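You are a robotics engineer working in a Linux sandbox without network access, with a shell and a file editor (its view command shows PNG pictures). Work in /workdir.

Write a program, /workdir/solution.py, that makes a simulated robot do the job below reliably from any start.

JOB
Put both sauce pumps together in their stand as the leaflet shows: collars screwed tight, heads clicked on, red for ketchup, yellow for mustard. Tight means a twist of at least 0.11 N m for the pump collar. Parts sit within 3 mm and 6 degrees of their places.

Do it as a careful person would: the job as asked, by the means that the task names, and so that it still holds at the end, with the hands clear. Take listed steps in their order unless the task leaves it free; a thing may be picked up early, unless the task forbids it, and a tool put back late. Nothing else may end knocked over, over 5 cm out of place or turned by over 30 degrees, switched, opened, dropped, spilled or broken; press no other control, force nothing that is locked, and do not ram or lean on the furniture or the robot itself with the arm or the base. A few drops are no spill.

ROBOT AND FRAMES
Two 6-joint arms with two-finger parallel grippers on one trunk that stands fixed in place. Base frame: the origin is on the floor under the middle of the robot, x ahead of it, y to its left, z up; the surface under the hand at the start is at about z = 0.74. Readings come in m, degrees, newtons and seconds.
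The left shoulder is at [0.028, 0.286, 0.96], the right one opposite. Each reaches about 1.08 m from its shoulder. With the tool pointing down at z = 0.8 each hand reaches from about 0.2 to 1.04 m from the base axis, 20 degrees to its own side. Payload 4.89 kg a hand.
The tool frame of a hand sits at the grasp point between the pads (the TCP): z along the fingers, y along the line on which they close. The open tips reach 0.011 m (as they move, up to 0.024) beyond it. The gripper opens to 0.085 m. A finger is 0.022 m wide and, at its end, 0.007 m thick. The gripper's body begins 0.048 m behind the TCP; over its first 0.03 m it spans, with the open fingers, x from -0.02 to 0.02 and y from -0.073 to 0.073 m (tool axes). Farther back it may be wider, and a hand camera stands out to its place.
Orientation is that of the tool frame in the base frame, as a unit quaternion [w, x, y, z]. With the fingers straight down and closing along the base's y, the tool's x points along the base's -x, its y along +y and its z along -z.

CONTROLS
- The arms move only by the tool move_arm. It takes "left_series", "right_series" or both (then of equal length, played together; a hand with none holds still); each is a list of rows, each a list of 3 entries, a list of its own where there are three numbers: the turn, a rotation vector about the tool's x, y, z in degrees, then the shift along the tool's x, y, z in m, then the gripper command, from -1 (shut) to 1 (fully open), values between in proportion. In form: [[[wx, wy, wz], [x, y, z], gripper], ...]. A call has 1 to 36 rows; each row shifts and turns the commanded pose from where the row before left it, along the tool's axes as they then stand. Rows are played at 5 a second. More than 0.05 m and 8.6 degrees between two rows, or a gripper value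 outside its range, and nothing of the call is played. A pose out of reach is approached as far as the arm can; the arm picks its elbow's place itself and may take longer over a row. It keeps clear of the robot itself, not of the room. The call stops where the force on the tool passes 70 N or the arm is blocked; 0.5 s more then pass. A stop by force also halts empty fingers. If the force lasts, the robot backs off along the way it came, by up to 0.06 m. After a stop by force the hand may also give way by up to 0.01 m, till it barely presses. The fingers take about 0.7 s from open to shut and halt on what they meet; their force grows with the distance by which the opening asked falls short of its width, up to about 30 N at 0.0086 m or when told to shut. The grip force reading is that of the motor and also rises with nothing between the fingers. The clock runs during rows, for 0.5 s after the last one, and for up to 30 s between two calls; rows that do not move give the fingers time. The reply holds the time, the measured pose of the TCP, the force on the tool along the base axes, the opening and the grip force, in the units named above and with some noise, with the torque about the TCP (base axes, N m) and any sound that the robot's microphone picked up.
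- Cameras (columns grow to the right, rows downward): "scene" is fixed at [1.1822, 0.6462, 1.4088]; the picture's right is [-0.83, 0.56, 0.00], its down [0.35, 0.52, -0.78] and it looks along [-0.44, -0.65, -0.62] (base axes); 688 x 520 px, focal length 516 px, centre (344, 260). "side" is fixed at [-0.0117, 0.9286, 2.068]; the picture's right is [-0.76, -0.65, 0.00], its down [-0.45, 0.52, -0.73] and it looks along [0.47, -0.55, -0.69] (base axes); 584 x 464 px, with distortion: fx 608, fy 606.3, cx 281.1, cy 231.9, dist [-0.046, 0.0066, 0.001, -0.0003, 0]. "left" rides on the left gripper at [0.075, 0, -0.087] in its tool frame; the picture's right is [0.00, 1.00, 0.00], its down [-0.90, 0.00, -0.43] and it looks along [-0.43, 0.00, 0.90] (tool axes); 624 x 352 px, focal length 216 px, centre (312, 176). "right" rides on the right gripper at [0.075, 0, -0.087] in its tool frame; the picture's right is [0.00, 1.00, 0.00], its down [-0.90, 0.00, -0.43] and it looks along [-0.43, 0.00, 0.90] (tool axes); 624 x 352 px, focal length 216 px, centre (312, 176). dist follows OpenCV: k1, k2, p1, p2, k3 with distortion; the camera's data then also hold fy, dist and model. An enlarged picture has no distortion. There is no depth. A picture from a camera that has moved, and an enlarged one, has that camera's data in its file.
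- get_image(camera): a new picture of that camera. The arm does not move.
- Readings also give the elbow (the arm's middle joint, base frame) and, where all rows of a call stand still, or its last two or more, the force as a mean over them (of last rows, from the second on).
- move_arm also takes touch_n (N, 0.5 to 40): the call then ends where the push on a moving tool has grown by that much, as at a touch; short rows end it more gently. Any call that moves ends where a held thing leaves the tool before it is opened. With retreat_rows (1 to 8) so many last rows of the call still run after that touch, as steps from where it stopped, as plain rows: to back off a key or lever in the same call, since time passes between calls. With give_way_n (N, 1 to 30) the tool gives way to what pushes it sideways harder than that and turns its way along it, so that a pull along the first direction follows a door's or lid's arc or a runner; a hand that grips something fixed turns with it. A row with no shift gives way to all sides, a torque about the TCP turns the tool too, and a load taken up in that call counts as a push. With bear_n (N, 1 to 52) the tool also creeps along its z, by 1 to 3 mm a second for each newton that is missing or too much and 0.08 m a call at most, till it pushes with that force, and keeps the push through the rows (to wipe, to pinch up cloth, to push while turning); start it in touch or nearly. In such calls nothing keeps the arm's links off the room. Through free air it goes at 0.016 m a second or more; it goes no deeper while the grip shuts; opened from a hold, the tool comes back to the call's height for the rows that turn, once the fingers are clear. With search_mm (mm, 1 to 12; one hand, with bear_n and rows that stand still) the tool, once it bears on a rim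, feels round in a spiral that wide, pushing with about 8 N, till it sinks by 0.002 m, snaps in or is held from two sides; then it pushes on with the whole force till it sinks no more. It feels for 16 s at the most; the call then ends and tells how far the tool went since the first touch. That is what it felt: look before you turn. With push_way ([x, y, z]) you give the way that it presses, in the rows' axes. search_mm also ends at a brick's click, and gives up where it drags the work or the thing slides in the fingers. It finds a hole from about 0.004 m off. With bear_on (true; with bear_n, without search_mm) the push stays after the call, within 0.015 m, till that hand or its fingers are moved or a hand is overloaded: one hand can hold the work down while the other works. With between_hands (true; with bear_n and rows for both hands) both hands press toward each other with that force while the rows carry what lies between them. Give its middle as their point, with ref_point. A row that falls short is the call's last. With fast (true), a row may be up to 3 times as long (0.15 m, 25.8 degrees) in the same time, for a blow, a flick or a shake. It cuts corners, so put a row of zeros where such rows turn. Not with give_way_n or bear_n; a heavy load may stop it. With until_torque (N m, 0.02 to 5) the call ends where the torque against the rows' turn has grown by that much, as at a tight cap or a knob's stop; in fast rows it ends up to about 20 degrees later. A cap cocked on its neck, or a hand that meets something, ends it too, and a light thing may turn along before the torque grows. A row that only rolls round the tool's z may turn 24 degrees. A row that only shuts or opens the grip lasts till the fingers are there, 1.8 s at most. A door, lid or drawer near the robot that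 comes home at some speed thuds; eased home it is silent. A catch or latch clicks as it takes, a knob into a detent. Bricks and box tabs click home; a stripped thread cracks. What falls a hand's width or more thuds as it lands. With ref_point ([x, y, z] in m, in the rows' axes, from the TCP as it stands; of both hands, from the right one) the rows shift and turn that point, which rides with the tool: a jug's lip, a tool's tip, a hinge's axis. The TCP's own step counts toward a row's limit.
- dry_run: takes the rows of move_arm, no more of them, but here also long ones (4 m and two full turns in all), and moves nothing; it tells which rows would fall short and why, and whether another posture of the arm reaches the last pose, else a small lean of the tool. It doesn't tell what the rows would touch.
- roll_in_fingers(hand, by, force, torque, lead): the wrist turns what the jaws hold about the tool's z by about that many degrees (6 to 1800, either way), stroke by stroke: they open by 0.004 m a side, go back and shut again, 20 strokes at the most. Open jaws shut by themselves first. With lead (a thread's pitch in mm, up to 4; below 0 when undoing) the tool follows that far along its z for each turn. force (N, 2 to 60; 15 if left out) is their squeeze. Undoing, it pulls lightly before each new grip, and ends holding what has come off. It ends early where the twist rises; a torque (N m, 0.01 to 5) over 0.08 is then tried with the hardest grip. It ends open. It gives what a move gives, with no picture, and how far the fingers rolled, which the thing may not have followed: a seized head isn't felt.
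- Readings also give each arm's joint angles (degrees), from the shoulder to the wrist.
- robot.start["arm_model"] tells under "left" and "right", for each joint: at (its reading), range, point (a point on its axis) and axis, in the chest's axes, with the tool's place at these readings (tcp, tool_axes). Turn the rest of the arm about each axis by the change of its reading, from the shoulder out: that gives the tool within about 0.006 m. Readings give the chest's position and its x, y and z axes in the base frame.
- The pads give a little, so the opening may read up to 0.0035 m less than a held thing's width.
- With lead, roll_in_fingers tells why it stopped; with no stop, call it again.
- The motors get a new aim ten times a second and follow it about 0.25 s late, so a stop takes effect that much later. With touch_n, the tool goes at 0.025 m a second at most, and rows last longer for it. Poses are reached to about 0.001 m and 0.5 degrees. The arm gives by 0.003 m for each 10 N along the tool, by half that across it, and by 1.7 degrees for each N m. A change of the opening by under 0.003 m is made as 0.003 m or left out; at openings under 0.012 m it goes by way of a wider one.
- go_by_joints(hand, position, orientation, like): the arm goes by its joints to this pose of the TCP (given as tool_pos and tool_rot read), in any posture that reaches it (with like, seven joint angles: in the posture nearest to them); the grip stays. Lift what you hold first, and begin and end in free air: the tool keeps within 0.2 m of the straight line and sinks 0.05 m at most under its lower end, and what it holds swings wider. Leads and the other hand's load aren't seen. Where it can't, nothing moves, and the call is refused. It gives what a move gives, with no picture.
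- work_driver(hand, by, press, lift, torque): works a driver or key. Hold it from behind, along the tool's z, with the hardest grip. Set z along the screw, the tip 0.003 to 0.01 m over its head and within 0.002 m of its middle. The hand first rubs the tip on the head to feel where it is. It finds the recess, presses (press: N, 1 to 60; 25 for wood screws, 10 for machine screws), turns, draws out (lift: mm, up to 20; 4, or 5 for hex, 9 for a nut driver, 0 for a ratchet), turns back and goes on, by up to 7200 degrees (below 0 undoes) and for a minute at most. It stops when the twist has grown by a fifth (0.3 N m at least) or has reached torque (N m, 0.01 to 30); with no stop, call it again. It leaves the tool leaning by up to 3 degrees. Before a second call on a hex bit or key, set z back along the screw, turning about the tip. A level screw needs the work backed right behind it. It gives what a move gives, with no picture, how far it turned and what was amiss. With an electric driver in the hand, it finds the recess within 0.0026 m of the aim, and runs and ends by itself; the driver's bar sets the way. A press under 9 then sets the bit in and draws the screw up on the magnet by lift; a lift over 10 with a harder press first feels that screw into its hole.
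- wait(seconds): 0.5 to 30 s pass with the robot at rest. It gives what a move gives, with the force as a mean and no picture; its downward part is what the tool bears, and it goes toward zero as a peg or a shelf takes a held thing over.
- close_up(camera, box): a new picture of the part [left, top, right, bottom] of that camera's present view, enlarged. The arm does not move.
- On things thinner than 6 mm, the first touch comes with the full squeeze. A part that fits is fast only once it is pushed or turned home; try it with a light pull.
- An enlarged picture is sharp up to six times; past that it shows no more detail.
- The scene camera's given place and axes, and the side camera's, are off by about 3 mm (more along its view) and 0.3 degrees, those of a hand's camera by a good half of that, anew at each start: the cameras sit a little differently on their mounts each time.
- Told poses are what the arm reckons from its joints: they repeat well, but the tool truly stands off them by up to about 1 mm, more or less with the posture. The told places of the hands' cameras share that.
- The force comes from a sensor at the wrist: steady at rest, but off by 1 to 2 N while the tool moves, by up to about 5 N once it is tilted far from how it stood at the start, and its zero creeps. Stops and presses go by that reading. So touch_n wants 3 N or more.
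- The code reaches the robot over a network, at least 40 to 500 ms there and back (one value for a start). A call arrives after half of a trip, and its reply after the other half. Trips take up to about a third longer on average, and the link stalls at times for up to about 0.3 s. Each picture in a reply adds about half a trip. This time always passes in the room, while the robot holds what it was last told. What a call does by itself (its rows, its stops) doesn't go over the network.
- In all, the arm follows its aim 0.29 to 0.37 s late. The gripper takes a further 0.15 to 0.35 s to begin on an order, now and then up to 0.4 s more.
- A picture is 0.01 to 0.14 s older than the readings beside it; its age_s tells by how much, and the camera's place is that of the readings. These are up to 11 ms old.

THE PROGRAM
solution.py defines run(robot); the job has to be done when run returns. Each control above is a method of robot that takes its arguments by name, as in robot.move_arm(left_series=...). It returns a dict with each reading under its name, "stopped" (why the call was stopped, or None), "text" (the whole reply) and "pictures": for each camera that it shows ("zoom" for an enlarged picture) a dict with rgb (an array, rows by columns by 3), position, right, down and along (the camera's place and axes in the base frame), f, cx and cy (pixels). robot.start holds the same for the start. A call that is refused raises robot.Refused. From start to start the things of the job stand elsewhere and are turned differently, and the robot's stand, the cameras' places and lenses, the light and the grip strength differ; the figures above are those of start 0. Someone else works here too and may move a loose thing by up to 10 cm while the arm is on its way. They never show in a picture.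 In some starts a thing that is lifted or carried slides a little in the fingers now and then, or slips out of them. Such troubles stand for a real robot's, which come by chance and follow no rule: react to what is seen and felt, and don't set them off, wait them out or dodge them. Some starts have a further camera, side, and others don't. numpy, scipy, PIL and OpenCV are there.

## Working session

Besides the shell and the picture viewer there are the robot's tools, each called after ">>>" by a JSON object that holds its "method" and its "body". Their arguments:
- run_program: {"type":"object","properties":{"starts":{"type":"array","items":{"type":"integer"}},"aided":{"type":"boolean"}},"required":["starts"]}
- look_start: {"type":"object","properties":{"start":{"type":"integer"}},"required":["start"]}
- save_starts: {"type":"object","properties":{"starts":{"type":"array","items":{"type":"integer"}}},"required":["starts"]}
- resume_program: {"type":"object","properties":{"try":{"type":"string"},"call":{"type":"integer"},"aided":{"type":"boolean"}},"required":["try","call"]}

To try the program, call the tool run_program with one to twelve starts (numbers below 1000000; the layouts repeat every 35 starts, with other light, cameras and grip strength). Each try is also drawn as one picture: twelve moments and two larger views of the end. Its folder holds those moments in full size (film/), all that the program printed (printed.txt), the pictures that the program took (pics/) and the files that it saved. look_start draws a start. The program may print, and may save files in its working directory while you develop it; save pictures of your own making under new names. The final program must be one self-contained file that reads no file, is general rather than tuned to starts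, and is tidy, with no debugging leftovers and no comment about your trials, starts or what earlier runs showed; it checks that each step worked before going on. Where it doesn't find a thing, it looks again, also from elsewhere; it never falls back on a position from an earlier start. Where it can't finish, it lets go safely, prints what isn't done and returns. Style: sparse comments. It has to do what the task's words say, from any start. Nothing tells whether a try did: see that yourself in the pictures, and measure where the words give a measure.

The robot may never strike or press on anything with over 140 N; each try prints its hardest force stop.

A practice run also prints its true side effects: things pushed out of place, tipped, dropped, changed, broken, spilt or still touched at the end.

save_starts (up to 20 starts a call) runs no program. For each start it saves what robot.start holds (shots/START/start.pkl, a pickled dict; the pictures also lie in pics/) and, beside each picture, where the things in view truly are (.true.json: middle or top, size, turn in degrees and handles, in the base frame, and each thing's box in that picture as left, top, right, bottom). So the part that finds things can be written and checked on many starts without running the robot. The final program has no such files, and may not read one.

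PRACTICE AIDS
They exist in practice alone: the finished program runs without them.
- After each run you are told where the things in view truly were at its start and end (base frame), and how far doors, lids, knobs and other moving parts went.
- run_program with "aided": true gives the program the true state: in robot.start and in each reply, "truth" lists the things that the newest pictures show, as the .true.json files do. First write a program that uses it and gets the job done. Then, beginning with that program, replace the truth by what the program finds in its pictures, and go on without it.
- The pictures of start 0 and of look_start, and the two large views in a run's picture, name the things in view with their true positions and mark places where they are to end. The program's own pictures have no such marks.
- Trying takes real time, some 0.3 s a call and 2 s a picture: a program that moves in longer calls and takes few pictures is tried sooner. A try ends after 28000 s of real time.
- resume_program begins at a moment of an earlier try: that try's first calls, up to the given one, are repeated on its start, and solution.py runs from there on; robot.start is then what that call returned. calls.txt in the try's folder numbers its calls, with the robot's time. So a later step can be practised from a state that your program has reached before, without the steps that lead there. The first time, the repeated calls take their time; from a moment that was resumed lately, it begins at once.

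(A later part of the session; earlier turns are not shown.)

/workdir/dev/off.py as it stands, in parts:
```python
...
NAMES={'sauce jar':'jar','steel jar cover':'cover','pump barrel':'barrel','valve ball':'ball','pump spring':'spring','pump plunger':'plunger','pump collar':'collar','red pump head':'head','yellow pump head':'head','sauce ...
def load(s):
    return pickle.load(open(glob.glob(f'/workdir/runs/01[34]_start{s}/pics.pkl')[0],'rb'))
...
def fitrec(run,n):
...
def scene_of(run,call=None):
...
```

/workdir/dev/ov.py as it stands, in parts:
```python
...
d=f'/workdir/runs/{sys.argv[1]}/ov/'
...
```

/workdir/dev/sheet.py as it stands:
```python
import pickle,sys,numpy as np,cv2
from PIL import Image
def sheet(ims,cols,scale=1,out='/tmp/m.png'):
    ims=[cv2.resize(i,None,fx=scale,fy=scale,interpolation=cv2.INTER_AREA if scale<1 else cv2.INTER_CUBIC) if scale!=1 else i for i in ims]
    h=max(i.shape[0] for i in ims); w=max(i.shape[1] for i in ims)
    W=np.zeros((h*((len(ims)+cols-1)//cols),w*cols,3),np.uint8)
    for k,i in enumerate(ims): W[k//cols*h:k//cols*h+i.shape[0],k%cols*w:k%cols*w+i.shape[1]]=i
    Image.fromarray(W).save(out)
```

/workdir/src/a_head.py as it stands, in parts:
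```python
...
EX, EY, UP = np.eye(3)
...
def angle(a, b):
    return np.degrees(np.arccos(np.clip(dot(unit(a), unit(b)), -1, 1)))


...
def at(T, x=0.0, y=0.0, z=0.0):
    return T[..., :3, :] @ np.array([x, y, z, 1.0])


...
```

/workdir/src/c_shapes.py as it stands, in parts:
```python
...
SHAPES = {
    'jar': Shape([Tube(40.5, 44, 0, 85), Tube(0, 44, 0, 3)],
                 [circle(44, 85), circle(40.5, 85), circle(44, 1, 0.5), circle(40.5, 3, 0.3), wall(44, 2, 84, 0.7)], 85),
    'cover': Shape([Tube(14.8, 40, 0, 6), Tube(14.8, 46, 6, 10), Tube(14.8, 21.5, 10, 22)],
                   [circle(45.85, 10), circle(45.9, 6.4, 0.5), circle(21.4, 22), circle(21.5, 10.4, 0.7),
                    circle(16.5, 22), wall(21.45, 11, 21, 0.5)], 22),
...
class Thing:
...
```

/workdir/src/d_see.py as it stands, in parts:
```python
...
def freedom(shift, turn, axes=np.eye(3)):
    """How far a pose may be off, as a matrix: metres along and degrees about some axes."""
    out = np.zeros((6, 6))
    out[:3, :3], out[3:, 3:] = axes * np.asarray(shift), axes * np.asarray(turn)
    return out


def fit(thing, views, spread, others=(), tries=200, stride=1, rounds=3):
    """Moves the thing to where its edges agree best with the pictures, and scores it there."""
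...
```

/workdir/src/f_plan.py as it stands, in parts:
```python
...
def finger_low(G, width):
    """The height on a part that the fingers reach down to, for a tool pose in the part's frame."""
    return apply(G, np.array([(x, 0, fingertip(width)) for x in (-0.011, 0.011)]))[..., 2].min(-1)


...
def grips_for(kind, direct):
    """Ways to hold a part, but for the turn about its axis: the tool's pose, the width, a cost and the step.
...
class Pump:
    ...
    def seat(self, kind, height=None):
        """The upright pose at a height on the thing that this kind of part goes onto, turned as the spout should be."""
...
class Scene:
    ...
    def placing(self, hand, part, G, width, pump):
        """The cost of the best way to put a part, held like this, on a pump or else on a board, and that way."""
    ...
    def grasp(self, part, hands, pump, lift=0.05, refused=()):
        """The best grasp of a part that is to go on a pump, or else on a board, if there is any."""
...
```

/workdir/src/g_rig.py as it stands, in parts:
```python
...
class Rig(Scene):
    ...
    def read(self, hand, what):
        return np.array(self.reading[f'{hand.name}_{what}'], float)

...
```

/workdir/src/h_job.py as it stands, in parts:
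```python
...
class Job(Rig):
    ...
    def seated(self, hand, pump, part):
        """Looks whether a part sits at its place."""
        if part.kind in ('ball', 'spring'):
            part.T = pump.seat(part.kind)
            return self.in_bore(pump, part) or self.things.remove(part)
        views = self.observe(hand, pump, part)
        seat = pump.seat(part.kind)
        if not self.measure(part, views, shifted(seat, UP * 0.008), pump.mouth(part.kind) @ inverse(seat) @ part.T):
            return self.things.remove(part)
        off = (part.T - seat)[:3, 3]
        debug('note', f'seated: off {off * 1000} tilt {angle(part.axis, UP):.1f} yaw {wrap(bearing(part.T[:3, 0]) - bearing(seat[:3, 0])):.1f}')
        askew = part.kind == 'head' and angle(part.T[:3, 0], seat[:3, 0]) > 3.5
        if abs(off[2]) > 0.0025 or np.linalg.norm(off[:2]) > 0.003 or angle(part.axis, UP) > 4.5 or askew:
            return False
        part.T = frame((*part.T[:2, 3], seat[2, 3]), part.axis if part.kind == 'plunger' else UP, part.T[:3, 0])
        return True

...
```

```bash
cd /workdir; grep -n -A60 "=== spring" runs/023_start27/log.txt | cut -c1-230 | head -150
```

```text
106:  === spring red
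107-   call 159 cpu 32
108-    #54 inspect spring s0.61 seen 0.66 judged 0.54 moved [ 2.1 -0.5  1. ] 1.3d tilt 89.8 TRUE err [-1.6 -0.8 -0. ] tilt 90
109-    grasp left spring at [ 1017.4   402.2   750. ] tilt 90 lean 15/105 low 19.0 open 36
110-    #55 inspect spring s0.47 seen 0.82 judged 0.56 moved [ 1.5  0.5 -0.5] 0.4d tilt 89.7 TRUE err [-0.2 -0.3 -0.4] tilt 90
111-  shut 19.6 for 20.0
112-  set down spring at [ 922.9  324.6  775. ] tilt 90
113-  TROUBLE [171 t338.1] Trouble: the spring cannot be taken as it lies
114-    #56 inspect spring s0.37 seen 0.66 judged 0.26 moved [-1.1 -0.   0.5] 1.0d tilt 89.7 TRUE err [-1.5 -0.2 -0.6] tilt 90
115-    grasp left spring at [ 923.3  324.8  758.1] tilt 90 lean 0/90 low 28.0 open 36
116-    #57 inspect spring s0.33 seen 0.72 judged 0.29 moved [ 1.8 -0.1 -0.1] 0.6d tilt 89.9 TRUE err [ 0.1 -0.3 -0. ] tilt 90
117-  shut 19.6 for 20.0
118-  set down spring at [ 937.2  325.5  772.6] tilt 90
119-  TROUBLE [183 t368.0] Trouble: the spring cannot be taken as it lies
120-  #58 survey left b 0.42; right  0.40; stand 0.38; leafle 0.46; head 0.65; head 0.51; collar 0.46; collar 0.40 t22; plunge 0.48 t94; plunge 0.39; spring 0.49 t90; spring 0.41; jar 0.58; cover 0.60; barrel 0.42; ball 0.41; jar 
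121-    #59 inspect spring s0.47 seen 0.65 judged 0.27 moved [ 0.4 -0.1  0.6] 0.7d tilt 90.1 TRUE err [ 1.  -0.4 -0.6] tilt 90
122-    grasp left spring at [ 923.9  325.5  758. ] tilt 90 lean 0/90 low 28.0 open 36
123-    #60 inspect spring s0.40 seen 0.70 judged 0.34 moved [-2.2  0.2 -0.1] 0.7d tilt 89.4 TRUE err [-1.3 -0.3 -0. ] tilt 90
124-  shut 19.6 for 20.0
125-  set down spring at [ 938.5  324.4  772.2] tilt 90
126-    [218 t425.8] left at [ 938.3  324.7  772.5] F [-1.3  0.8  1.6] gap 19.6 {'touch_n': 4} stopped in row 17 (left hand): the force on the tool changed by as muc []
127-  TROUBLE [220 t429.4] Trouble: the spring cannot be taken as it lies
128-    #61 inspect spring s0.36 seen 0.66 judged 0.24 moved [ 1.3 -0.2  0.4] 0.4d tilt 89.6 TRUE err [-1.3 -0.6 -0.3] tilt 90
129-  TROUBLE [222 t432.7] Missing: the spring is not where it was
130-  #62 survey left b 0.42; right  0.40; stand 0.38; leafle 0.46; head 0.65; head 0.51; collar 0.46; collar 0.40 t23; plunge 0.48 t95; plunge 0.39; spring 0.41; jar 0.58; cover 0.60; barrel 0.42; ball 0.41; jar 0.61; cover 0.51;
131-  #63 survey left b 0.42; right  0.40; stand 0.38; leafle 0.46; head 0.65; head 0.51; collar 0.46; collar 0.40 t23; plunge 0.48 t95; plunge 0.39; spring 0.41; jar 0.58; cover 0.60; barrel 0.42; ball 0.41; jar 0.61; cover 0.51;
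132-    #64 bore barrel s0.72 seen 0.46 moved [ 0.5 -0.2  0. ] 0.0d tilt 0.0 TRUE err [-0.7 -0.1  0. ] tilt 0
133-  bore spring 0.10
134-    grasp right spring at [914.  -51.6 765. ] tilt 1 lean 15/15 low 26.0 open 36
135-    #65 inspect spring s0.47 seen 0.99 judged 0.40 moved [ 1.2  0.6 -0.1] 0.7d tilt 0.2 TRUE err [ 0.3  0.  -0.1] tilt 0
136-  shut 19.9 for 20.0
137-    #66 landmark barrel s0.57 seen 0.30 moved [ 2.   0.2  0. ] 0.0d tilt 0.0 TRUE err [ 0.8  0.3  0. ] tilt 0
138-    #67 twin barrel s0.58 seen 0.35 moved [-1.8 -0.  -0.9] 0.0d tilt 0.0 TRUE err [-1.   0.3 -0.9] tilt 0
139-    #68 part spring s0.46 seen 1.30 moved [-0.1 -0.4  0.4] 0.4d tilt 0.3 TRUE err [ 0.6 -0.1 -0. ] tilt 0
140-  lowered: short -0.3 of depth 24.4, drop 58.6
141-    #69 bore barrel s0.69 seen 0.46 moved [-1.5 -0.5  0. ] 0.0d tilt 0.0 TRUE err [-0.7 -0.1  0. ] tilt 0
142-  bore spring 0.94
143:  === spring yellow
144-   call 293 cpu 61
145-    #70 bore barrel s0.66 seen 0.46 moved [-1.4 -0.1  0. ] 0.0d tilt 0.0 TRUE err [-1.2 -0.3  0. ] tilt 0
146-  bore spring 0.09
147-  TROUBLE [296 t540.2] Missing: no spring is to be seen
148-  #71 survey left b 0.42; right  0.40; stand 0.38; leafle 0.46; head 0.65; head 0.51; collar 0.46; collar 0.40 t23; plunge 0.48 t94; plunge 0.39; jar 0.58; cover 0.60; barrel 0.42; ball 0.41; spring 0.41; jar 0.61; cover 0.51;
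149-  #72 survey left b 0.42; right  0.40; stand 0.38; leafle 0.46; head 0.65; head 0.51; collar 0.46; collar 0.40 t23; plunge 0.48 t95; plunge 0.39; jar 0.58; cover 0.60; barrel 0.42; ball 0.41; spring 0.41; jar 0.61; cover 0.51;
150-    #73 bore barrel s0.64 seen 0.46 moved [-1.2 -0.3  0. ] 0.0d tilt 0.0 TRUE err [-1.  -0.5  0. ] tilt 0
151-  bore spring 0.10
152-  TROUBLE [349 t606.4] Missing: no spring is to be seen
153-  #74 survey left b 0.42; right  0.40; stand 0.38; leafle 0.46; head 0.65; head 0.51; collar 0.46; collar 0.40 t23; plunge 0.48 t95; plunge 0.39; jar 0.58; cover 0.60; barrel 0.42; ball 0.41; spring 0.41; jar 0.61; cover 0.51;
154-  #75 survey left b 0.42; right  0.40; stand 0.38; leafle 0.46; head 0.65; head 0.51; collar 0.46; collar 0.40 t23; plunge 0.48 t94; plunge 0.39; jar 0.58; cover 0.60; barrel 0.42; ball 0.41; spring 0.41; jar 0.61; cover 0.51;
155-    grasp left spring at [ 921.8  324.9  756.5] tilt 89 lean 23/90 low 41.0 open 28
156-    #76 inspect spring s0.34 seen 0.75 judged 0.31 moved [ 3.8 -0.6  0.2] 1.7d tilt 91.0 TRUE err [-1.4 -0.7 -1.3] tilt 90
157-    #77 inspect spring s0.39 seen 0.66 judged 0.36 moved [-0.3 -0.3  0.4] 0.7d tilt 90.3 TRUE err [-0.8 -0.4  0.7] tilt 90
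158-    grasp left spring at [ 926.   324.7  758.1] tilt 90 lean 0/90 low 28.0 open 36
159-    #78 inspect spring s0.37 seen 0.71 judged 0.33 moved [ 1.2  0.  -0.1] 0.4d tilt 89.9 TRUE err [ 0.3 -0.3  0. ] tilt 90
160-  shut 19.6 for 20.0
161-  set down spring at [ 938.6  324.7  770.8] tilt 90
162-    [412 t706.7] left at [ 938.4  325.7  772.2] F [-0.3  1.2  1.6] gap 19.6 {'touch_n': 4} stopped in row 17 (left hand): the force on the tool changed by as muc []
163-  TROUBLE [414 t710.1] Trouble: the spring cannot be taken as it lies
164-    #79 inspect spring s0.37 seen 0.66 judged 0.24 moved [-1.7 -0.2  0.4] 0.7d tilt 89.7 TRUE err [-1.4 -0.8 -0.4] tilt 90
165-  TROUBLE [416 t715.9] Missing: the spring is not where it was
166-  #80 survey left b 0.42; right  0.40; stand 0.38; leafle 0.46; head 0.65; head 0.51; collar 0.46; collar 0.40 t23; plunge 0.48 t95; plunge 0.39; jar 0.58; cover 0.60; barrel 0.42; ball 0.41; spring 0.41; jar 0.61; cover 0.51;
167-  #81 survey left b 0.42; right  0.40; stand 0.38; leafle 0.46; head 0.65; head 0.51; collar 0.46; collar 0.40 t23; plunge 0.48 t94; plunge 0.39; jar 0.58; cover 0.60; barrel 0.42; ball 0.41; spring 0.41; jar 0.61; cover 0.51;
168-    #82 bore barrel s0.66 seen 0.46 moved [-1.3 -0.4  0. ] 0.0d tilt 0.0 TRUE err [-1.1 -0.5  0. ] tilt 0
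169-  bore spring 0.10
170-  TROUBLE [469 t779.2] Missing: no spring is to be seen
171-  #83 survey left b 0.42; right  0.40; stand 0.38; leafle 0.46; head 0.65; head 0.51; collar 0.46; collar 0.40 t23; plunge 0.48 t94; plunge 0.39; jar 0.58; cover 0.60; barrel 0.42; ball 0.41; spring 0.41; jar 0.61; cover 0.51;
172-    #84 inspect spring s0.46 seen 0.65 judged 0.24 moved [ 4.2 -0.5  0.6] 0.6d tilt 90.3 TRUE err [ 0.8 -1.  -0.8] tilt 90
173-  TROUBLE [496 t810.7] Missing: the spring is not where it was
174-  #85 survey left b 0.42; right  0.40; stand 0.38; leafle 0.46; head 0.65; head 0.51; collar 0.46; collar 0.40 t23; plunge 0.48 t95; plunge 0.39; jar 0.58; cover 0.60; barrel 0.42; ball 0.41; spring 0.41; jar 0.61; cover 0.51;
175-    [541 t865.0] left at [  688.9   525.4  1048.4] F [-0.3  0.8  0.8] gap 85.2 {}  []
176-    [544 t867.2] left at [  891.    604.3  1051. ] F [-0.9  0.8  0.3] gap 85.2 {}  []
177-  #86 survey left b 0.42; right  0.40; stand 0.38; leafle 0.46; head 0.65; head 0.51; collar 0.46; collar 0.40 t23; plunge 0.48 t95; plunge 0.39; jar 0.58; cover 0.60; barrel 0.42; ball 0.41; spring 0.41; jar 0.61; cover 0.51;
178-    #87 bore barrel s0.66 seen 0.46 moved [-1.2 -0.3  0. ] 0.0d tilt 0.0 TRUE err [-1.1 -0.5  0. ] tilt 0
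179-  bore spring 0.11
180-  TROUBLE [549 t875.3] Missing: no spring is to be seen
181-  #88 survey left b 0.42; right  0.40; stand 0.38; leafle 0.46; head 0.65; head 0.51; collar 0.46; collar 0.40 t23; plunge 0.48 t94; plunge 0.39; jar 0.58; cover 0.60; barrel 0.42; ball 0.41; spring 0.41; jar 0.61; cover 0.51;
182-    #89 inspect spring s0.47 seen 0.65 judged 0.24 moved [ 1.7 -0.7  0.6] 0.8d tilt 90.2 TRUE err [ 0.5 -1.1 -0.8] tilt 90
183-  TROUBLE [576 t910.4] Missing: the spring is not where it was
184-  #90 survey left b 0.42; right  0.40; stand 0.38; leafle 0.46; head 0.65; head 0.51; collar 0.46; collar 0.40 t23; plunge 0.48 t95; plunge 0.39; jar 0.58; cover 0.60; barrel 0.42; ball 0.41; spring 0.41; jar 0.61; cover 0.51;
185-  #91 survey left b 0.42; right  0.40; stand 0.38; leafle 0.46; head 0.65; head 0.51; collar 0.46; collar 0.40 t23; plunge 0.48 t95; plunge 0.39; jar 0.58; cover 0.60; barrel 0.42; ball 0.41; spring 0.41; jar 0.61; cover 0.51;
186-    #92 bore barrel s0.66 seen 0.46 moved [-1.  -0.3  0. ] 0.0d tilt 0.0 TRUE err [-0.8 -0.5  0. ] tilt 0
187-  bore spring 0.11
188-  TROUBLE [629 t976.1] Missing: no spring is to be seen
```

```bash
cd /workdir; cat dev/ov.py; python3 dev/ov.py 023_start27 54 55 56 57 61 84
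```

```text
import sys,glob,cv2,numpy as np
# usage: ov.py run_start idx... [cols]
d=f'/workdir/runs/{sys.argv[1]}/ov/'
ims=[]
for a in sys.argv[2:]:
    im=cv2.imread(glob.glob(d+f'{int(a):03d}_*')[0])
    if im.shape[0]==352:
        for k in range(im.shape[1]//624):
            p=im[:,k*624:(k+1)*624].copy(); cv2.putText(p,a,(4,18),0,0.6,(0,255,255),2); ims.append(p)
    else: cv2.imwrite('/tmp/m.png',im); sys.exit()
if len(ims)%2: ims.append(ims[0]*0)
cv2.imwrite('/tmp/m.png',np.vstack([np.hstack(ims[i:i+2]) for i in range(0,len(ims),2)]))
```

View /tmp/m.png

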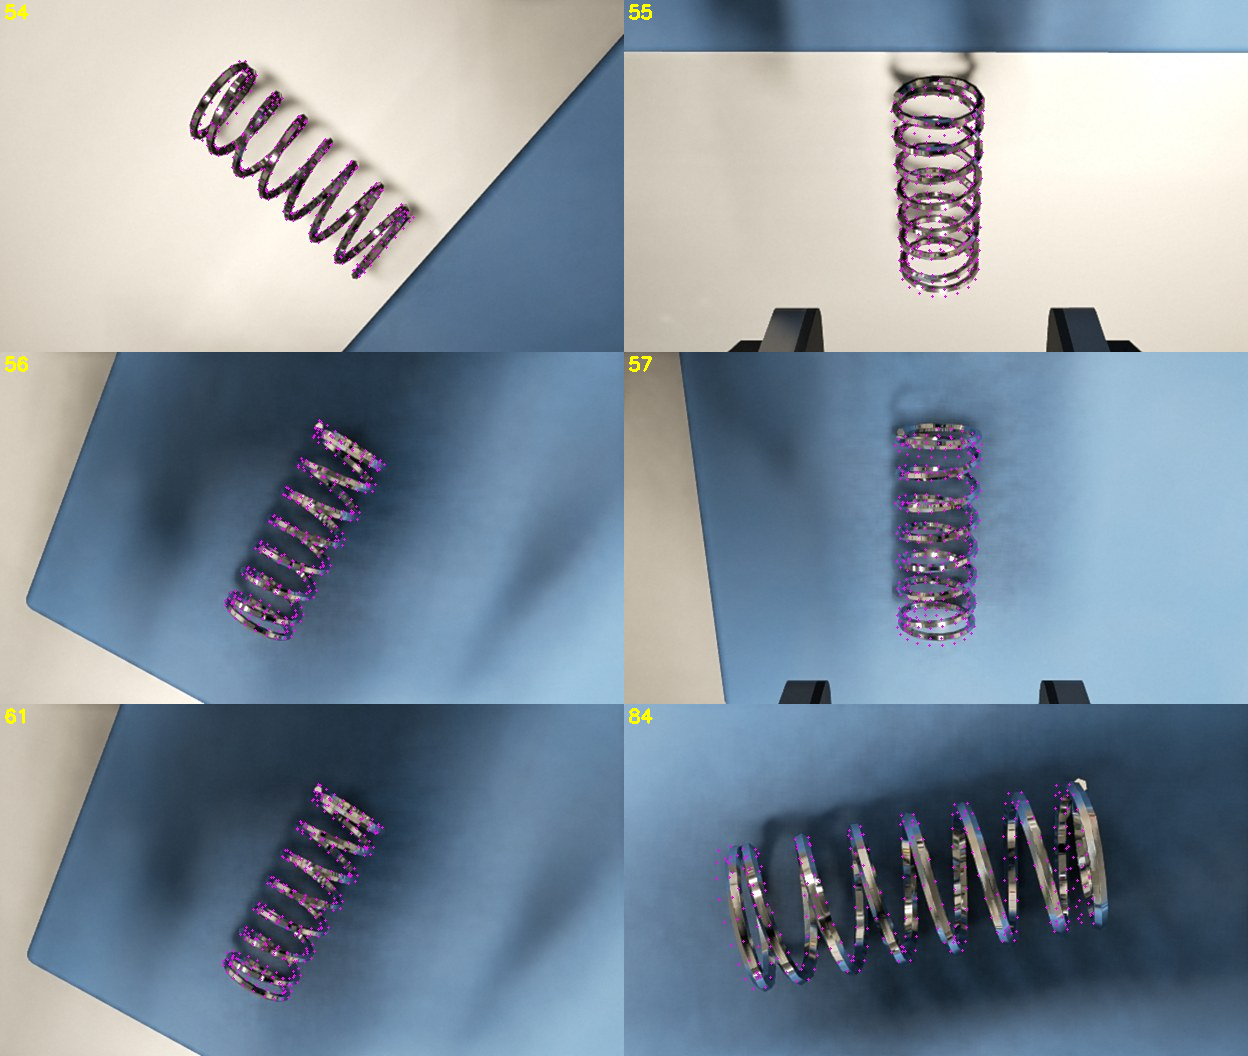

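```bash
cd /workdir; export OMP_NUM_THREADS=1 OPENBLAS_NUM_THREADS=1; ls runs/023_start27/state; cat > /tmp/s27.py <<'E'
exec(open('/workdir/dev/off.py').read())
sc=scene_of('023_start27',159)
R=pickle.load(open('/workdir/runs/023_start27/fits/057.pkl','rb'))
sp=min([t for t in sc.things if t.kind=='spring'],key=lambda t:-t.T[1,3])
print(sp.middle,sp.axis); sp.T=R['T']; print(sp.middle,sp.axis)
print([ (p.colour,p.seat('spring')[:3,3]) for p in sc.pumps])
for p in sc.pumps:
  for h in sc.hands.values():
    t=time.time(); g=sc.grasp(sp,[h],p); print(p.colour,h.name,g and (angle(g.T[:3,2],-UP)),round(time.time()-t,1))
    out={}
    for G,w,c,st in grips_for('spring',True):
        lean=round(float(angle(G[:3,2],-UP))); 
        if lean<55: continue
        key=(lean,np.sign(G[2,0]))
        cost=sc.placing(h,sp,G,w,p)[0]
        out.setdefault(key,[]).append((round(finger_low(G,w)*1000),round(float(cost),1)))
    for k,v in out.items(): print('   ',k,sorted(set(v))[::2])
E
python3 /tmp/s27.py
```

```text
108.pkl
124.pkl
141.pkl
159.pkl
293.pkl
3.pkl
44.pkl
60.pkl
76.pkl
92.pkl
[1.02 0.4  0.75] [ 1.    0.01 -0.02]
[0.93 0.32 0.76] [1.   0.01 0.  ]
[('red', array([0.65, 0.11, 0.79])), ('yellow', array([0.77, 0.08, 0.79]))]
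red left None 0.4
    (90, np.float64(-1.0)) [(21, inf), (31, inf), (41, inf)]
    (75, np.float64(-1.0)) [(21, 0.0), (31, 0.0), (41, 0.0)]
    (65, np.float64(-1.0)) [(21, 0.0), (31, 0.0), (41, 0.0)]
    (55, np.float64(-1.0)) [(21, 0.0), (31, 0.0), (41, 0.0)]
    (55, np.float64(1.0)) [(21, 0.1), (31, 0.1), (41, 0.1)]
    (65, np.float64(1.0)) [(21, 0.1), (31, 0.1), (41, 0.1)]
    (75, np.float64(1.0)) [(21, 0.0), (31, 0.0), (41, 0.0)]
    (90, np.float64(1.0)) [(21, 0.0), (31, 0.0), (41, 0.0)]
red right None 0.1
    (90, np.float64(-1.0)) [(21, inf), (31, inf), (41, inf)]
    (75, np.float64(-1.0)) [(21, 0.0), (31, 0.0), (41, 0.0)]
    (65, np.float64(-1.0)) [(21, 0.0), (31, 0.0), (41, 0.0)]
    (55, np.float64(-1.0)) [(21, 0.0), (31, 0.0), (41, 0.0)]
    (55, np.float64(1.0)) [(21, 0.2), (31, 0.2), (41, 0.2)]
    (65, np.float64(1.0)) [(21, 0.2), (31, 0.2), (41, 0.2)]
    (75, np.float64(1.0)) [(21, 0.4), (26, 0.4), (31, 0.4), (36, 0.4), (41, 0.5)]
    (90, np.float64(1.0)) [(21, inf), (31, inf), (41, inf)]
yellow left None 1.3
    (90, np.float64(-1.0)) [(21, inf), (31, inf), (41, inf)]
    (75, np.float64(-1.0)) [(21, 0.2), (26, 0.2), (31, 0.2), (36, 0.2), (41, 0.2)]
    (65, np.float64(-1.0)) [(21, 0.1), (31, 0.1), (41, 0.1)]
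    (55, np.float64(-1.0)) [(21, 0.1), (31, 0.1), (41, 0.1)]
    (55, np.float64(1.0)) [(21, 0.2), (31, 0.2), (41, 0.2)]
    (65, np.float64(1.0)) [(21, 0.2), (31, 0.2), (41, 0.2)]
    (75, np.float64(1.0)) [(21, 0.2), (31, 0.2), (41, 0.2)]
    (90, np.float64(1.0)) [(21, 0.4), (26, 0.4), (31, 0.4), (36, 0.4), (41, 0.4)]
yellow right None 0.1
    (90, np.float64(-1.0)) [(21, inf), (31, inf), (41, inf)]
    (75, np.float64(-1.0)) [(21, 0.0), (31, 0.0), (41, 0.0)]
    (65, np.float64(-1.0)) [(21, 0.0), (31, 0.0), (41, 0.0)]
    (55, np.float64(-1.0)) [(21, 0.0), (31, 0.0), (41, 0.0)]
    (55, np.float64(1.0)) [(21, 0.3), (31, 0.3), (41, 0.3)]
    (65, np.float64(1.0)) [(21, 0.3), (31, 0.3), (41, 0.3)]
    (75, np.float64(1.0)) [(21, 0.5), (31, 0.5), (41, 0.5)]
    (90, np.float64(1.0)) [(21, inf), (31, inf), (41, inf)]
```

```bash
cd /workdir; grep -n -A22 "=== collar" runs/023_start30/log.txt | cut -c1-250 | head -70; grep -h -A8 "=== collar" runs/02[23]_start*/log.txt | grep -c lowered;  for f in runs/02[23]_start*/log.txt; do awk '/=== collar/{c=1} /=== head/{c=0} c&&/lowered|seated/{printf "%s | ", $0}' $f | sed 's/  lowered: short//g; s/of depth//g;s/  seated: off//g' | cut -c1-260; echo; done
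```

```text
165:  === collar red
166-   call 259 cpu 44
167-    grasp right collar at [ 881.3 -161.2  755.9] tilt 0 lean 10/10 low 1.5 open 55
168-    #88 inspect collar s0.01 seen 0.55 judged 0.01 moved [-0.1  0.4  0. ] 0.0d tilt 0.1 TRUE err [35.2 42.2 -0.1] tilt 0
169-  TROUBLE [262 t491.2] Missing: the collar is not where it was
170-  #89 survey right  0.44; stand 0.39; leafle 0.42; head 0.55; collar 0.36 t20; left b 0.51; jar 0.57; cover 0.57; barrel 0.44; ball 0.57; spring 0.38; plunge 0.54; jar 0.54; cover 0.50; barrel 0.39; ball 0.29; spring 0.22; plunge 0.32; head 0.58;
171-    grasp right collar at [ 844.3 -202.1  756.3] tilt 0 lean 10/10 low 1.5 open 55
172-    #90 inspect collar s0.47 seen 0.66 judged 0.39 moved [-0.2  0.2  0.3] 0.0d tilt 0.1 TRUE err [-1.8  1.1  0.5] tilt 0
173-  shut 40.1 for 39.0
174-    #91 landmark barrel s0.64 seen 0.44 moved [-0.2  0.4  0. ] 0.0d tilt 0.0 TRUE err [-0.6  0.4  0. ] tilt 0
175-    #92 twin barrel s0.58 seen 0.37 moved [ 0.5  0.5 -0.6] 0.0d tilt 0.0 TRUE err [-0.1  1.  -0.6] tilt 0
176-    #93 stem plunger s0.50 seen 0.54 moved [ 0.1  0.   0. ] 0.5d tilt 1.6 TRUE err [-1.1  0.9 -0. ] tilt 2
177-    #94 part collar s0.45 seen 0.81 moved [ 0.2 -0.4 -0.4] 0.4d tilt 0.5 TRUE err [-0.6  0.2 -0.5] tilt 0
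178-    [299 t552.0] right at [860.7  -3.  894.6] F [-0.8  0.1  0.1] gap 40.1 {'touch_n': 5} stopped in row 29 (right hand): the force on the tool changed by as mu []
179-  lowered: short 3.8 of depth 50.5, drop 0.0
180-    #95 landmark barrel s0.14 seen 0.44 moved [-0.7 -1.1  0. ] 0.0d tilt 0.0 TRUE err [ -3.2   0.3 -64. ] tilt 0
181-    #96 twin barrel s0.14 seen 0.37 moved [ 0.   0.6 -0.3] 0.0d tilt 0.0 TRUE err [ -2.6   2.  -64.3] tilt 0
182-  TROUBLE [303 t556.6] Missing: the barrel is not where it was
183-    [304 t558.6] right at [ 913.8 -165.5  981.4] F [ 0.4  0.4  0.4] gap 0.0 {} stopped in row 4 (right hand): the held thing left the tool; the comma []
184-  TROUBLE [304 t558.6] Missing: the collar has slipped out
185-  #97 survey right  0.44; stand 0.39; leafle 0.42; head 0.55; collar 0.36 t20; left b 0.51; head 0.58; jar 0.57; cover 0.57; barrel 0.44; ball 0.57; spring 0.38; plunge 0.54; jar 0.54; cover 0.50; barrel 0.39; ball 0.29; spring 0.22; plunge 0.32
186-  #98 survey right  0.44; stand 0.39; leafle 0.42; head 0.55; collar 0.36 t20; left b 0.51; head 0.58; jar 0.57; cover 0.57; barrel 0.44; ball 0.57; spring 0.38; plunge 0.54; jar 0.54; cover 0.50; barrel 0.39; ball 0.29; spring 0.22; plunge 0.32
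187-    #99 landmark barrel s0.22 seen 0.20 moved [-0.1  0.5  0. ] 0.0d tilt 0.0 TRUE err [-2.7  1.   0. ] tilt 0
0
 0.3  50.5, drop 0.0 |  [ 0.1  0.2  0.3] tilt 0.6 yaw 17.4 | 

 0.5  50.4, drop 0.0 |  [-0.  -0.1  0.2] tilt 0.5 yaw 118.7 |  [-0.4 -2.2  2.6] tilt 1.3 yaw -0.0 |  [-0.5 -2.3  2.6] tilt 1.2 yaw -0.0 | 

 0.5  50.5, drop 0.0 |  [ 0.  -0.3  0.3] tilt 0.6 yaw -105.9 | 



 -0.1  50.5, drop 0.0 |  [-0.1  0.2  0.4] tilt 0.0 yaw -174.3 |  [-0.8  0.4  0.1] tilt 0.3 yaw -0.0 |  0.6  50.5, drop 0.0 |  [ 0.2 -0.   0.5] tilt 0.3 yaw -9.2 |  [ 0.2  0.4  0.5] tilt 0.4 yaw -0.0 | 

 -0.0  50.5, drop 0.0 |  [-0.   0.1  0.3] tilt 0.6 yaw 21.1 |  0.4  50.5, drop 0.0 |  [ 0.   0.2  0.4] tilt 0.3 yaw -104.0 | 

 0.3  50.5, drop 0.0 |  [-0.2  0.1  0.2] tilt 0.5 yaw -67.9 |  0.2  50.5, drop 0.0 |  [-0.2 -0.4  0.3] tilt 0.9 yaw -140.0 | 

 0.3  50.5, drop 0.0 |  [-0.2 -0.1  0.2] tilt 0.4 yaw 104.0 |  0.2  50.5, drop 0.0 |  [-0.1 -0.   0.2] tilt 0.4 yaw -105.8 | 

 5.0  50.5, drop 0.0 |  0.7  50.5, drop 0.0 |  [-0.3  0.1  0.5] tilt 0.2 yaw 179.4 |  0.5  50.5, drop 0.0 |  [ 0.   0.2  0.4] tilt 0.5 yaw -165.4 | 

 0.4  50.5, drop 0.0 |  [-0.3 -0.2  0.4] tilt 0.8 yaw 174.5 |  0.4  50.5, drop 0.0 |  [-0.4 -0.1  0.5] tilt 0.6 yaw -176.9 | 


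 0.2  50.5, drop 0.0 |  [-0.1 -0.2  0.3] tilt 0.6 yaw 65.8 |  0.2  50.5, drop 0.0 |  [ 0.   0.1  0.2] tilt 0.2 yaw -17.3 | 

 0.1  50.5, drop 0.0 |  [-0.  -0.3  0.2] tilt 0.6 yaw -166.0 |  0.1  50.5, drop 0.0 |  [-0.1  0.1  0.3] tilt 0.2 yaw -136.6 | 

 3.8  50.5, drop 0.0 | 

 0.3  50.5, drop 0.0 |  [-0.2 -0.   0.5] tilt 0.2 yaw -2.7 |  -0.0  50.5, drop 0.0 |  [-0.1  0.1  0.4] tilt 0.2 yaw -29.4 | 

 -0.4  50.5, drop 0.0 |  [-0.1 -0.1  0.3] tilt 0.3 yaw -102.6 |  0.5  50.5, drop 0.0 |  [ 0.5  0.1 -0.1] tilt 0.4 yaw 58.3 | 

 -0.5  50.5, drop 0.0 |  [-0.4 -0.1  0.3] tilt 0.7 yaw 158.9 | 
```

```bash
cd /workdir; for s in 29 26 13; do echo "--- $s"; grep -B7 -A3 -E "TROUBLE.*(lined up|sit right|spring)" runs/023_start$s/log.txt | cut -c1-200; done
```

```text
--- 29
    #44 inspect ball s0.55 seen 0.85 judged 0.52 moved [-1.5  0.3 -0.3] 0.0d tilt 0.0 TRUE err [ 0.  -1.5 -0.3] tilt 0
  shut 15.8 for 16.0
    #45 landmark barrel s0.62 seen 0.29 moved [ 0.4 -0.2  0. ] 0.0d tilt 0.0 TRUE err [-0.  -1.2  0. ] tilt 0
    #46 twin barrel s0.65 seen 0.39 moved [-0.3  1.6  0.3] 0.0d tilt 0.0 TRUE err [-0.3  0.4  0.3] tilt 0
    #47 part ball s0.34 seen 0.71 moved [ 1.  -0.5  2.6] 0.0d tilt 0.4 TRUE err [ 0.8 -1.7 -2.7] tilt 1
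  set down ball at [ 873.3  223.6  771.6] tilt 0
    [137 t321.1] left at [ 873.2  223.9  772. ] F [ 0.8  0.   1.2] gap 15.5 {'touch_n': 4} stopped in row 17 (left hand): the force on the tool changed by as muc []
  TROUBLE [139 t325.3] Missing: the ball could not be lined up as it was held
  #48 survey left b 0.41; right  0.46; stand 0.40; leafle 0.47; head 0.66; head 0.45; collar 0.42; collar 0.42 t22; plunge 0.52 t95; plunge 0.48 t88; spring 0.41 t90; spring 0.33; ball 0.65; ball 0.44
    grasp left ball at [ 874.3  223.1  756.3] tilt 0 lean 0/0 low 1.5 open 32
    #49 inspect ball s0.58 seen 0.85 judged 0.69 moved [-0.4 -0.2 -0.3] 0.0d tilt 0.4 TRUE err [-0.1 -2.1  0. ] tilt 0
--- 26
    #42 twin cover s0.56 seen 0.60 moved [-0.5  0.5 -1.6] 0.0d tilt 0.0 TRUE err [-1.  -0.5 -1.6] tilt 0
    #43 part barrel s0.50 seen 0.88 moved [-0.1  0.4 -0.1] 0.1d tilt 0.2 TRUE err [-0.2 -0.   1.2] tilt 0
  lowered: short -0.2 of depth 43.8, drop 41.2
    #44 landmark cover s0.29 seen 0.36 moved [-3.7 -0.5  0. ] 0.0d tilt 0.0 TRUE err [-4.2 -1.5  0. ] tilt 0
    #45 twin cover s0.57 seen 0.49 moved [ 3.   1.3 -1.5] 0.0d tilt 0.0 TRUE err [-1.1 -0.2 -1.5] tilt 0
    #46 part barrel s0.41 seen 0.68 moved [ 2.6 -1.4 -1.6] 2.1d tilt 2.0 TRUE err [-2.1 -2.9 -1.9] tilt 0
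  seated: off [ 4.8 -0.9 -1.8] tilt 2.0 yaw -93.3
  TROUBLE [127 t245.6] Missing: the barrel does not sit right
  #47 survey left b 0.44; right  0.48; stand 0.43; leafle 0.46; head 0.66; head 0.36 t15; barrel 0.47; collar 0.41 t21; collar 0.39; plunge 0.47; plunge 0.39; spring 0.31; spring 0.30; ball 0.47; ball
    grasp right barrel at [ 748.4 -155.1  815.3] tilt 1 lean 1/0 low 87.5 open 55
    #48 inspect barrel s0.65 seen 0.51 judged 0.50 moved [-0.   0.4  1.9] 1.4d tilt 0.3 TRUE err [ 0.4 -0.7  0.2] tilt 0
--
  shut 33.2 for 33.6
    #125 landmark cover s0.49 seen 0.52 moved [ 0.7 -0.5  0. ] 0.0d tilt 0.0 TRUE err [-1.1  0.8  0. ] tilt 0
    #126 twin cover s0.56 seen 0.44 moved [ 1.4 -0.4 -2.2] 0.0d tilt 0.0 TRUE err [ 0.3  0.4 -2.2] tilt 0
    #127 stem plunger s0.57 seen 0.38 moved [-1.2  0.9  0. ] 0.7d tilt 0.7 TRUE err [-1.3  1.  -0. ] tilt 1
    #128 part head s0.53 seen 0.75 moved [ 0.4  0.7  2.8] 5.3d tilt 5.6 TRUE err [-0.   0.4  0.2] tilt 6
  set down head at [ 923.4  186.6  773. ] tilt 5
    [412 t861.8] left at [ 924.4  186.4  775. ] F [-0.2  0.5  0.2] gap 33.2 {'touch_n': 4} stopped in row 17 (left hand): the force on the tool changed by as muc []
  TROUBLE [414 t865.4] Missing: the head could not be lined up as it was held
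  #129 survey left b 0.44; right  0.48; stand 0.43; leafle 0.46; head 0.66; head 0.36 t4; jar 0.54; cover 0.53; barrel 0.38; ball 0.47; spring 0.30; plunge 0.47; collar 0.39; jar 0.57; cover 0.48; bar
    grasp left head at [ 924.2  187.   758.7] tilt 4 lean 4/0 low 4.5 open 50
    #130 inspect head s0.64 seen 0.49 judged 0.49 moved [ 0.4  0.8  0.1] 1.7d tilt 2.8 TRUE err [ 0.4  0.4 -1. ] tilt 0
--- 13
  lowered: short -0.7 of depth 24.8, drop 58.2
    #63 bore barrel s0.65 seen 0.46 moved [ 1.9 -1.3  0. ] 0.0d tilt 0.0 TRUE err [-0.6 -1.2  0. ] tilt 0
  bore spring 0.66
  === spring yellow
   call 184 cpu 36
    grasp right spring at [ 899.7 -360.8  773.1] tilt 0 lean 0/0 low 31.0 open 36
    #64 inspect spring s0.35 seen 0.96 judged 0.25 moved [-1.5 -0.1 -0.3] 0.3d tilt 0.2 TRUE err [-0.8 -0.8 -0.2] tilt 0
  TROUBLE [187 t373.7] Missing: the spring is not where it was
  #65 survey left b 0.47; right  0.46; stand 0.35; leafle 0.47; head 0.65; head 0.48 t24; collar 0.44; collar 0.35 t18; plunge 0.44; plunge 0.42; jar 0.56; cover 0.62; barrel 0.45; ball 0.35; spring 0
  #66 survey left b 0.47; right  0.46; stand 0.35; leafle 0.47; head 0.65; head 0.48 t25; collar 0.44; collar 0.35 t19; plunge 0.44; plunge 0.42; jar 0.56; cover 0.62; barrel 0.45; ball 0.35; spring 0
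    #67 bore barrel s0.63 seen 0.46 moved [-0.   0.6  0. ] 0.0d tilt 0.0 TRUE err [-0.1 -0.8  0. ] tilt 0
  bore spring 0.14
  TROUBLE [240 t436.4] Missing: no spring is to be seen
  #68 survey left b 0.47; right  0.46; stand 0.35; leafle 0.47; head 0.65; head 0.48 t26; collar 0.44; collar 0.35 t19; plunge 0.44; plunge 0.42; jar 0.56; cover 0.62; barrel 0.45; ball 0.35; spring 0
    grasp right spring at [ 897.7 -360.6  773. ] tilt 0 lean 0/0 low 31.0 open 36
    #69 inspect spring s0.36 seen 0.96 judged 0.29 moved [ 1.1 -0.1 -0.1] 0.2d tilt 0.2 TRUE err [-0.2 -0.7 -0.1] tilt 0
```

```bash
cd /workdir; cat > dev/stat.py <<'E'
import re,glob,sys,collections,numpy as np
good=collections.defaultdict(list); bad=collections.defaultdict(list)
for f in sorted(sum([glob.glob(f'/workdir/runs/{r}_start*/log.txt') for r in sys.argv[1:]],[])):
    for l in open(f):
        m=re.search(r'#(\d+) (\w+) (\w+) s([\d.]+) seen ([\d.]+)(?: judged ([\d.]+))? .*TRUE err \[(.*)\]',l)
        if m:
            e=np.linalg.norm([float(x) for x in m[7].split()]); s=float(m[6] or m[4])
            (good if e<4.5 else bad)[m[2],m[3]].append((s,float(m[4]),round(e),f.split('/')[-2][:3]+'/'+f.split('start')[1].split('/')[0]+'#'+m[1]))
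for k in sorted(set(good)|set(bad)):
    g=sorted(good[k]); b=sorted(bad[k],reverse=True)
    print(k,len(g),'low',[(x[0],x[1],x[3]) for x in g[:2]],'med',g and g[len(g)//2][0],'| BAD',len(b),b[:3])
E
python3 dev/stat.py 022 023; python3 dev/ov.py 023_start26 41 44 45 46
```

```text
('bore', 'barrel') 70 low [(0.5, 0.5, '022/0#62'), (0.52, 0.52, '023/25#57')] med 0.67 | BAD 0 []
('inspect', 'ball') 43 low [(0.29, 0.48, '023/13#53'), (0.3, 0.55, '022/15#49')] med 0.54 | BAD 0 []
('inspect', 'barrel') 39 low [(0.36, 0.46, '023/4#30'), (0.4, 0.5, '023/5#36')] med 0.51 | BAD 0 []
('inspect', 'collar') 27 low [(0.26, 0.41, '023/13#88'), (0.28, 0.34, '023/13#102')] med 0.34 | BAD 1 [(0.01, 0.01, 55, '023/30#88')]
('inspect', 'cover') 41 low [(0.47, 0.56, '023/27#23'), (0.49, 0.58, '023/13#26')] med 0.55 | BAD 0 []
('inspect', 'head') 13 low [(0.37, 0.48, '023/26#124'), (0.4, 0.53, '022/8#114')] med 0.47 | BAD 9 [(0.57, 0.75, 379, '023/25#128'), (0.53, 0.7, 500, '023/5#123'), (0.53, 0.7, 413, '022/8#128')]
('inspect', 'jar') 37 low [(0.4, 0.49, '023/25#2'), (0.46, 0.56, '022/0#2')] med 0.52 | BAD 1 [(0.03, 0.04, 94, '022/15#9')]
('inspect', 'plunger') 34 low [(0.36, 0.44, '023/15#74'), (0.36, 0.72, '023/0#70')] med 0.53 | BAD 0 []
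('inspect', 'spring') 49 low [(0.24, 0.36, '023/27#61'), (0.24, 0.37, '023/27#79')] med 0.36 | BAD 1 [(0.31, 0.32, 11, '022/15#62')]
('landmark', 'barrel') 196 low [(0.0, 0.0, '022/15#108'), (0.0, 0.0, '022/15#113')] med 0.56 | BAD 6 [(0.18, 0.18, 88, '023/30#106'), (0.17, 0.17, 88, '023/30#112'), (0.17, 0.17, 86, '023/30#115')]
('landmark', 'cover') 123 low [(0.29, 0.29, '023/26#44'), (0.34, 0.34, '023/26#38')] med 0.53 | BAD 0 []
('landmark', 'jar') 73 low [(0.0, 0.0, '022/8#32'), (0.0, 0.0, '023/29#20')] med 0.56 | BAD 0 []
('landmark', 'stand') 76 low [(0.42, 0.42, '022/15#12'), (0.43, 0.43, '023/13#13')] med 0.55 | BAD 0 []
('offset', 'collar') 84 low [(0.28, 0.28, '023/29#119'), (0.3, 0.3, '023/25#98')] med 0.43 | BAD 0 []
('offset', 'cover') 67 low [(0.53, 0.53, '023/29#120'), (0.54, 0.54, '023/13#97')] med 0.65 | BAD 0 []
('part', 'ball') 37 low [(0.28, 0.28, '023/30#59'), (0.3, 0.3, '023/27#47')] med 0.41 | BAD 0 []
('part', 'barrel') 77 low [(0.41, 0.41, '023/26#46'), (0.42, 0.42, '023/27#43')] med 0.56 | BAD 0 []
('part', 'collar') 55 low [(0.31, 0.31, '023/26#96'), (0.35, 0.35, '023/15#92')] med 0.41 | BAD 1 [(0.55, 0.55, 5, '022/15#131')]
('part', 'cover') 73 low [(0.43, 0.43, '023/30#33'), (0.45, 0.45, '022/8#24')] med 0.56 | BAD 0 []
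('part', 'head') 25 low [(0.43, 0.43, '023/26#135'), (0.47, 0.47, '023/13#120')] med 0.53 | BAD 21 [(0.61, 0.61, 121, '023/5#131'), (0.59, 0.59, 119, '023/3#140'), (0.58, 0.58, 120, '023/29#147')]
('part', 'jar') 76 low [(0.45, 0.45, '023/26#5'), (0.53, 0.53, '023/13#12')] med 0.63 | BAD 0 []
('part', 'plunger') 63 low [(0.43, 0.43, '023/30#81'), (0.43, 0.43, '023/30#84')] med 0.63 | BAD 0 []
('part', 'spring') 30 low [(0.35, 0.35, '023/30#69'), (0.35, 0.35, '023/25#67')] med 0.44 | BAD 3 [(0.39, 0.39, 5, '022/15#71'), (0.37, 0.37, 5, '022/15#68'), (0.29, 0.29, 10, '022/15#65')]
('stem', 'plunger') 102 low [(0.18, 0.18, '023/29#146'), (0.28, 0.28, '022/8#105')] med 0.55 | BAD 0 []
('twin', 'barrel') 196 low [(0.11, 0.11, '023/30#100'), (0.12, 0.12, '022/15#124')] med 0.62 | BAD 6 [(0.15, 0.15, 88, '023/30#107'), (0.15, 0.15, 64, '023/30#104'), (0.14, 0.14, 87, '023/30#113')]
('twin', 'cover') 123 low [(0.41, 0.41, '023/30#36'), (0.42, 0.42, '023/30#39')] med 0.58 | BAD 0 []
('twin', 'jar') 73 low [(0.46, 0.46, '023/25#21'), (0.51, 0.51, '023/0#33')] med 0.63 | BAD 0 []
('twin', 'stand') 76 low [(0.52, 0.52, '023/30#15'), (0.54, 0.54, '023/15#14')] med 0.61 | BAD 0 []
```

View /tmp/m.png

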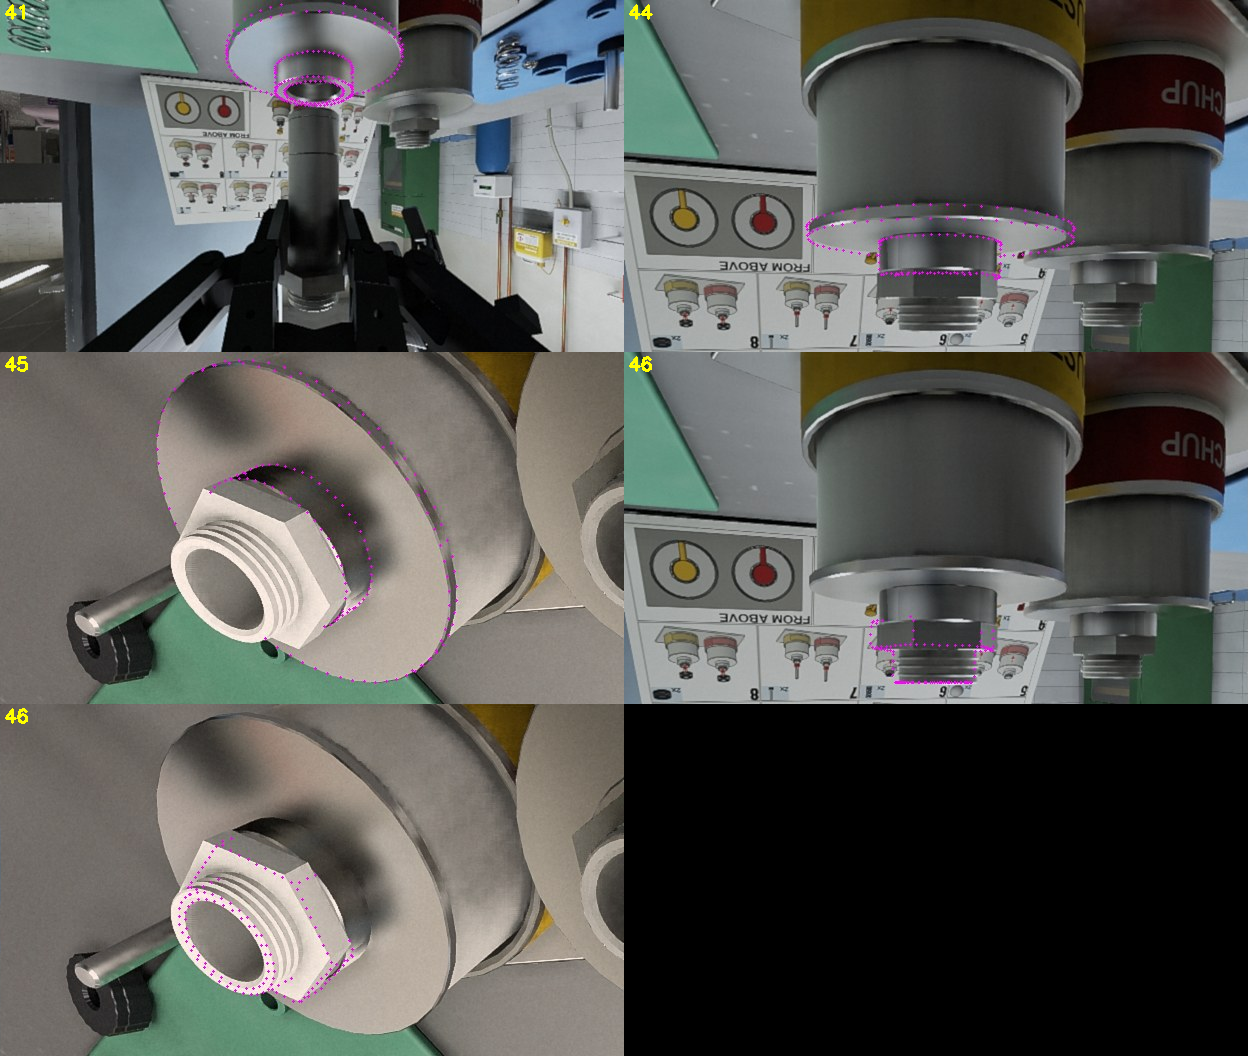

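```bash
cd /workdir; export OMP_NUM_THREADS=1 OPENBLAS_NUM_THREADS=1; cat > /tmp/l1.py <<'E'
exec(open('/workdir/dev/off.py').read())
import re
n=0
for f in sorted(glob.glob('/workdir/runs/023_start*/log.txt')):
    run=f.split('/')[-2]
    for l in open(f):
        m=re.search(r'#(\d+) landmark (\w+) s([\d.]+) seen ([\d.]+)',l)
        if not m or float(m[4])<0.04: continue
        R=pickle.load(open(f'/workdir/runs/{run}/fits/{int(m[1]):03d}.pkl','rb'))
        eye=R['views'][0][2]; top=at(R['before'],z=SHAPES[R['kind']].height)
        el=90-angle(eye-top,UP)
        if el>28: continue
        R=fitrec(run,int(m[1])); k=R['kind']; turn={'barrel':5,'stand':0.3}.get(k,0); o=''
        for z in (0,0.001):
            t=fit(Thing(k,R['before']),R['V'],freedom((0.002,0.002,z),(0,0,turn)),R['others'],600)
            tr=min([x for x in R['truth'] if NAMES.get(x['name'])==k],key=lambda x:np.linalg.norm(t.middle-x['centre']))
            o+=f' | s{t.score:.2f} {(t.middle-tr["centre"])*1000}'
        print(run[4:],m[1],k,f'el {el:.0f}',o)
E
python3 /tmp/l1.py | head -50
```

```text
start0 81 barrel el 22  | s0.57 [0.77 0.29 0.  ] | s0.59 [ 0.88 -0.1   0.2 ]
start13 60 barrel el 22  | s0.58 [-2.46  0.11  0.  ] | s0.64 [-1.61 -0.35 -0.55]
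start15 48 cover el 25  | s0.49 [-0.58  1.32  0.  ] | s0.53 [-0.03  1.77 -0.45]
start15 78 barrel el 26  | s0.64 [ 0.44 -0.64  0.  ] | s0.64 [ 0.39 -0.63  0.03]
start25 42 cover el 24  | s0.44 [ 2.15 -1.01  0.  ] | s0.49 [ 1.34 -0.98  0.6 ]
start25 60 barrel el 21  | s0.54 [-2.56  1.89  0.  ] | s0.58 [-1.36  1.62 -0.64]
start25 73 barrel el 23  | s0.52 [-0.    1.93  0.  ] | s0.52 [-0.01  1.9  -0.01]
start26 38 cover el 22  | s0.34 [-0.26 -1.08  0.  ] | s0.40 [ 0.69 -0.8  -0.91]
start26 41 cover el 20  | s0.36 [-0.44 -0.98  0.  ] | s0.43 [ 0.48 -0.73 -0.79]
start26 44 cover el 4  | s0.29 [-4.16 -1.5   0.  ] | s0.48 [-0.47 -0.94 -1.39]
start29 80 barrel el -2  | s0.61 [0.29 0.34 0.  ] | s0.62 [-0.13  0.36  0.1 ]
start29 83 barrel el 1  | s0.63 [-0.3   0.19  0.  ] | s0.63 [-0.01  0.19 -0.08]
start29 86 barrel el -12  | s0.61 [-0.93  0.65  0.  ] | s0.60 [-0.42  0.65  0.13]
start30 72 barrel el 4  | s0.47 [-2.48 -0.52  0.  ] | s0.61 [-0.97  0.78 -0.48]
start30 75 barrel el -12  | s0.42 [-0.37  0.03  0.  ] | s0.55 [-0.71 -0.27 -0.51]
start30 79 barrel el 21  | s0.54 [-1.42  1.1   0.  ] | s0.54 [-1.    0.96 -0.25]
start30 82 barrel el 16  | s0.55 [-1.83  1.57  0.  ] | s0.56 [-1.28  1.24 -0.31]
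start30 85 barrel el 2  | s0.32 [-1.68  1.66  0.  ] | s0.60 [-1.95  1.72 -0.84]
start4 34 cover el 16  | s0.56 [1.49 0.52 0.  ] | s0.57 [1.46 0.52 0.01]
start4 73 barrel el 17  | s0.49 [ 0.59 -0.19  0.  ] | s0.54 [-0.3  -0.47  0.48]
start4 76 barrel el 4  | s0.57 [0.95 0.07 0.  ] | s0.58 [-0.19 -0.19  0.27]
start7 42 cover el 25  | s0.52 [-0.5   0.05  0.  ] | s0.55 [-0.03  0.13 -0.38]
```

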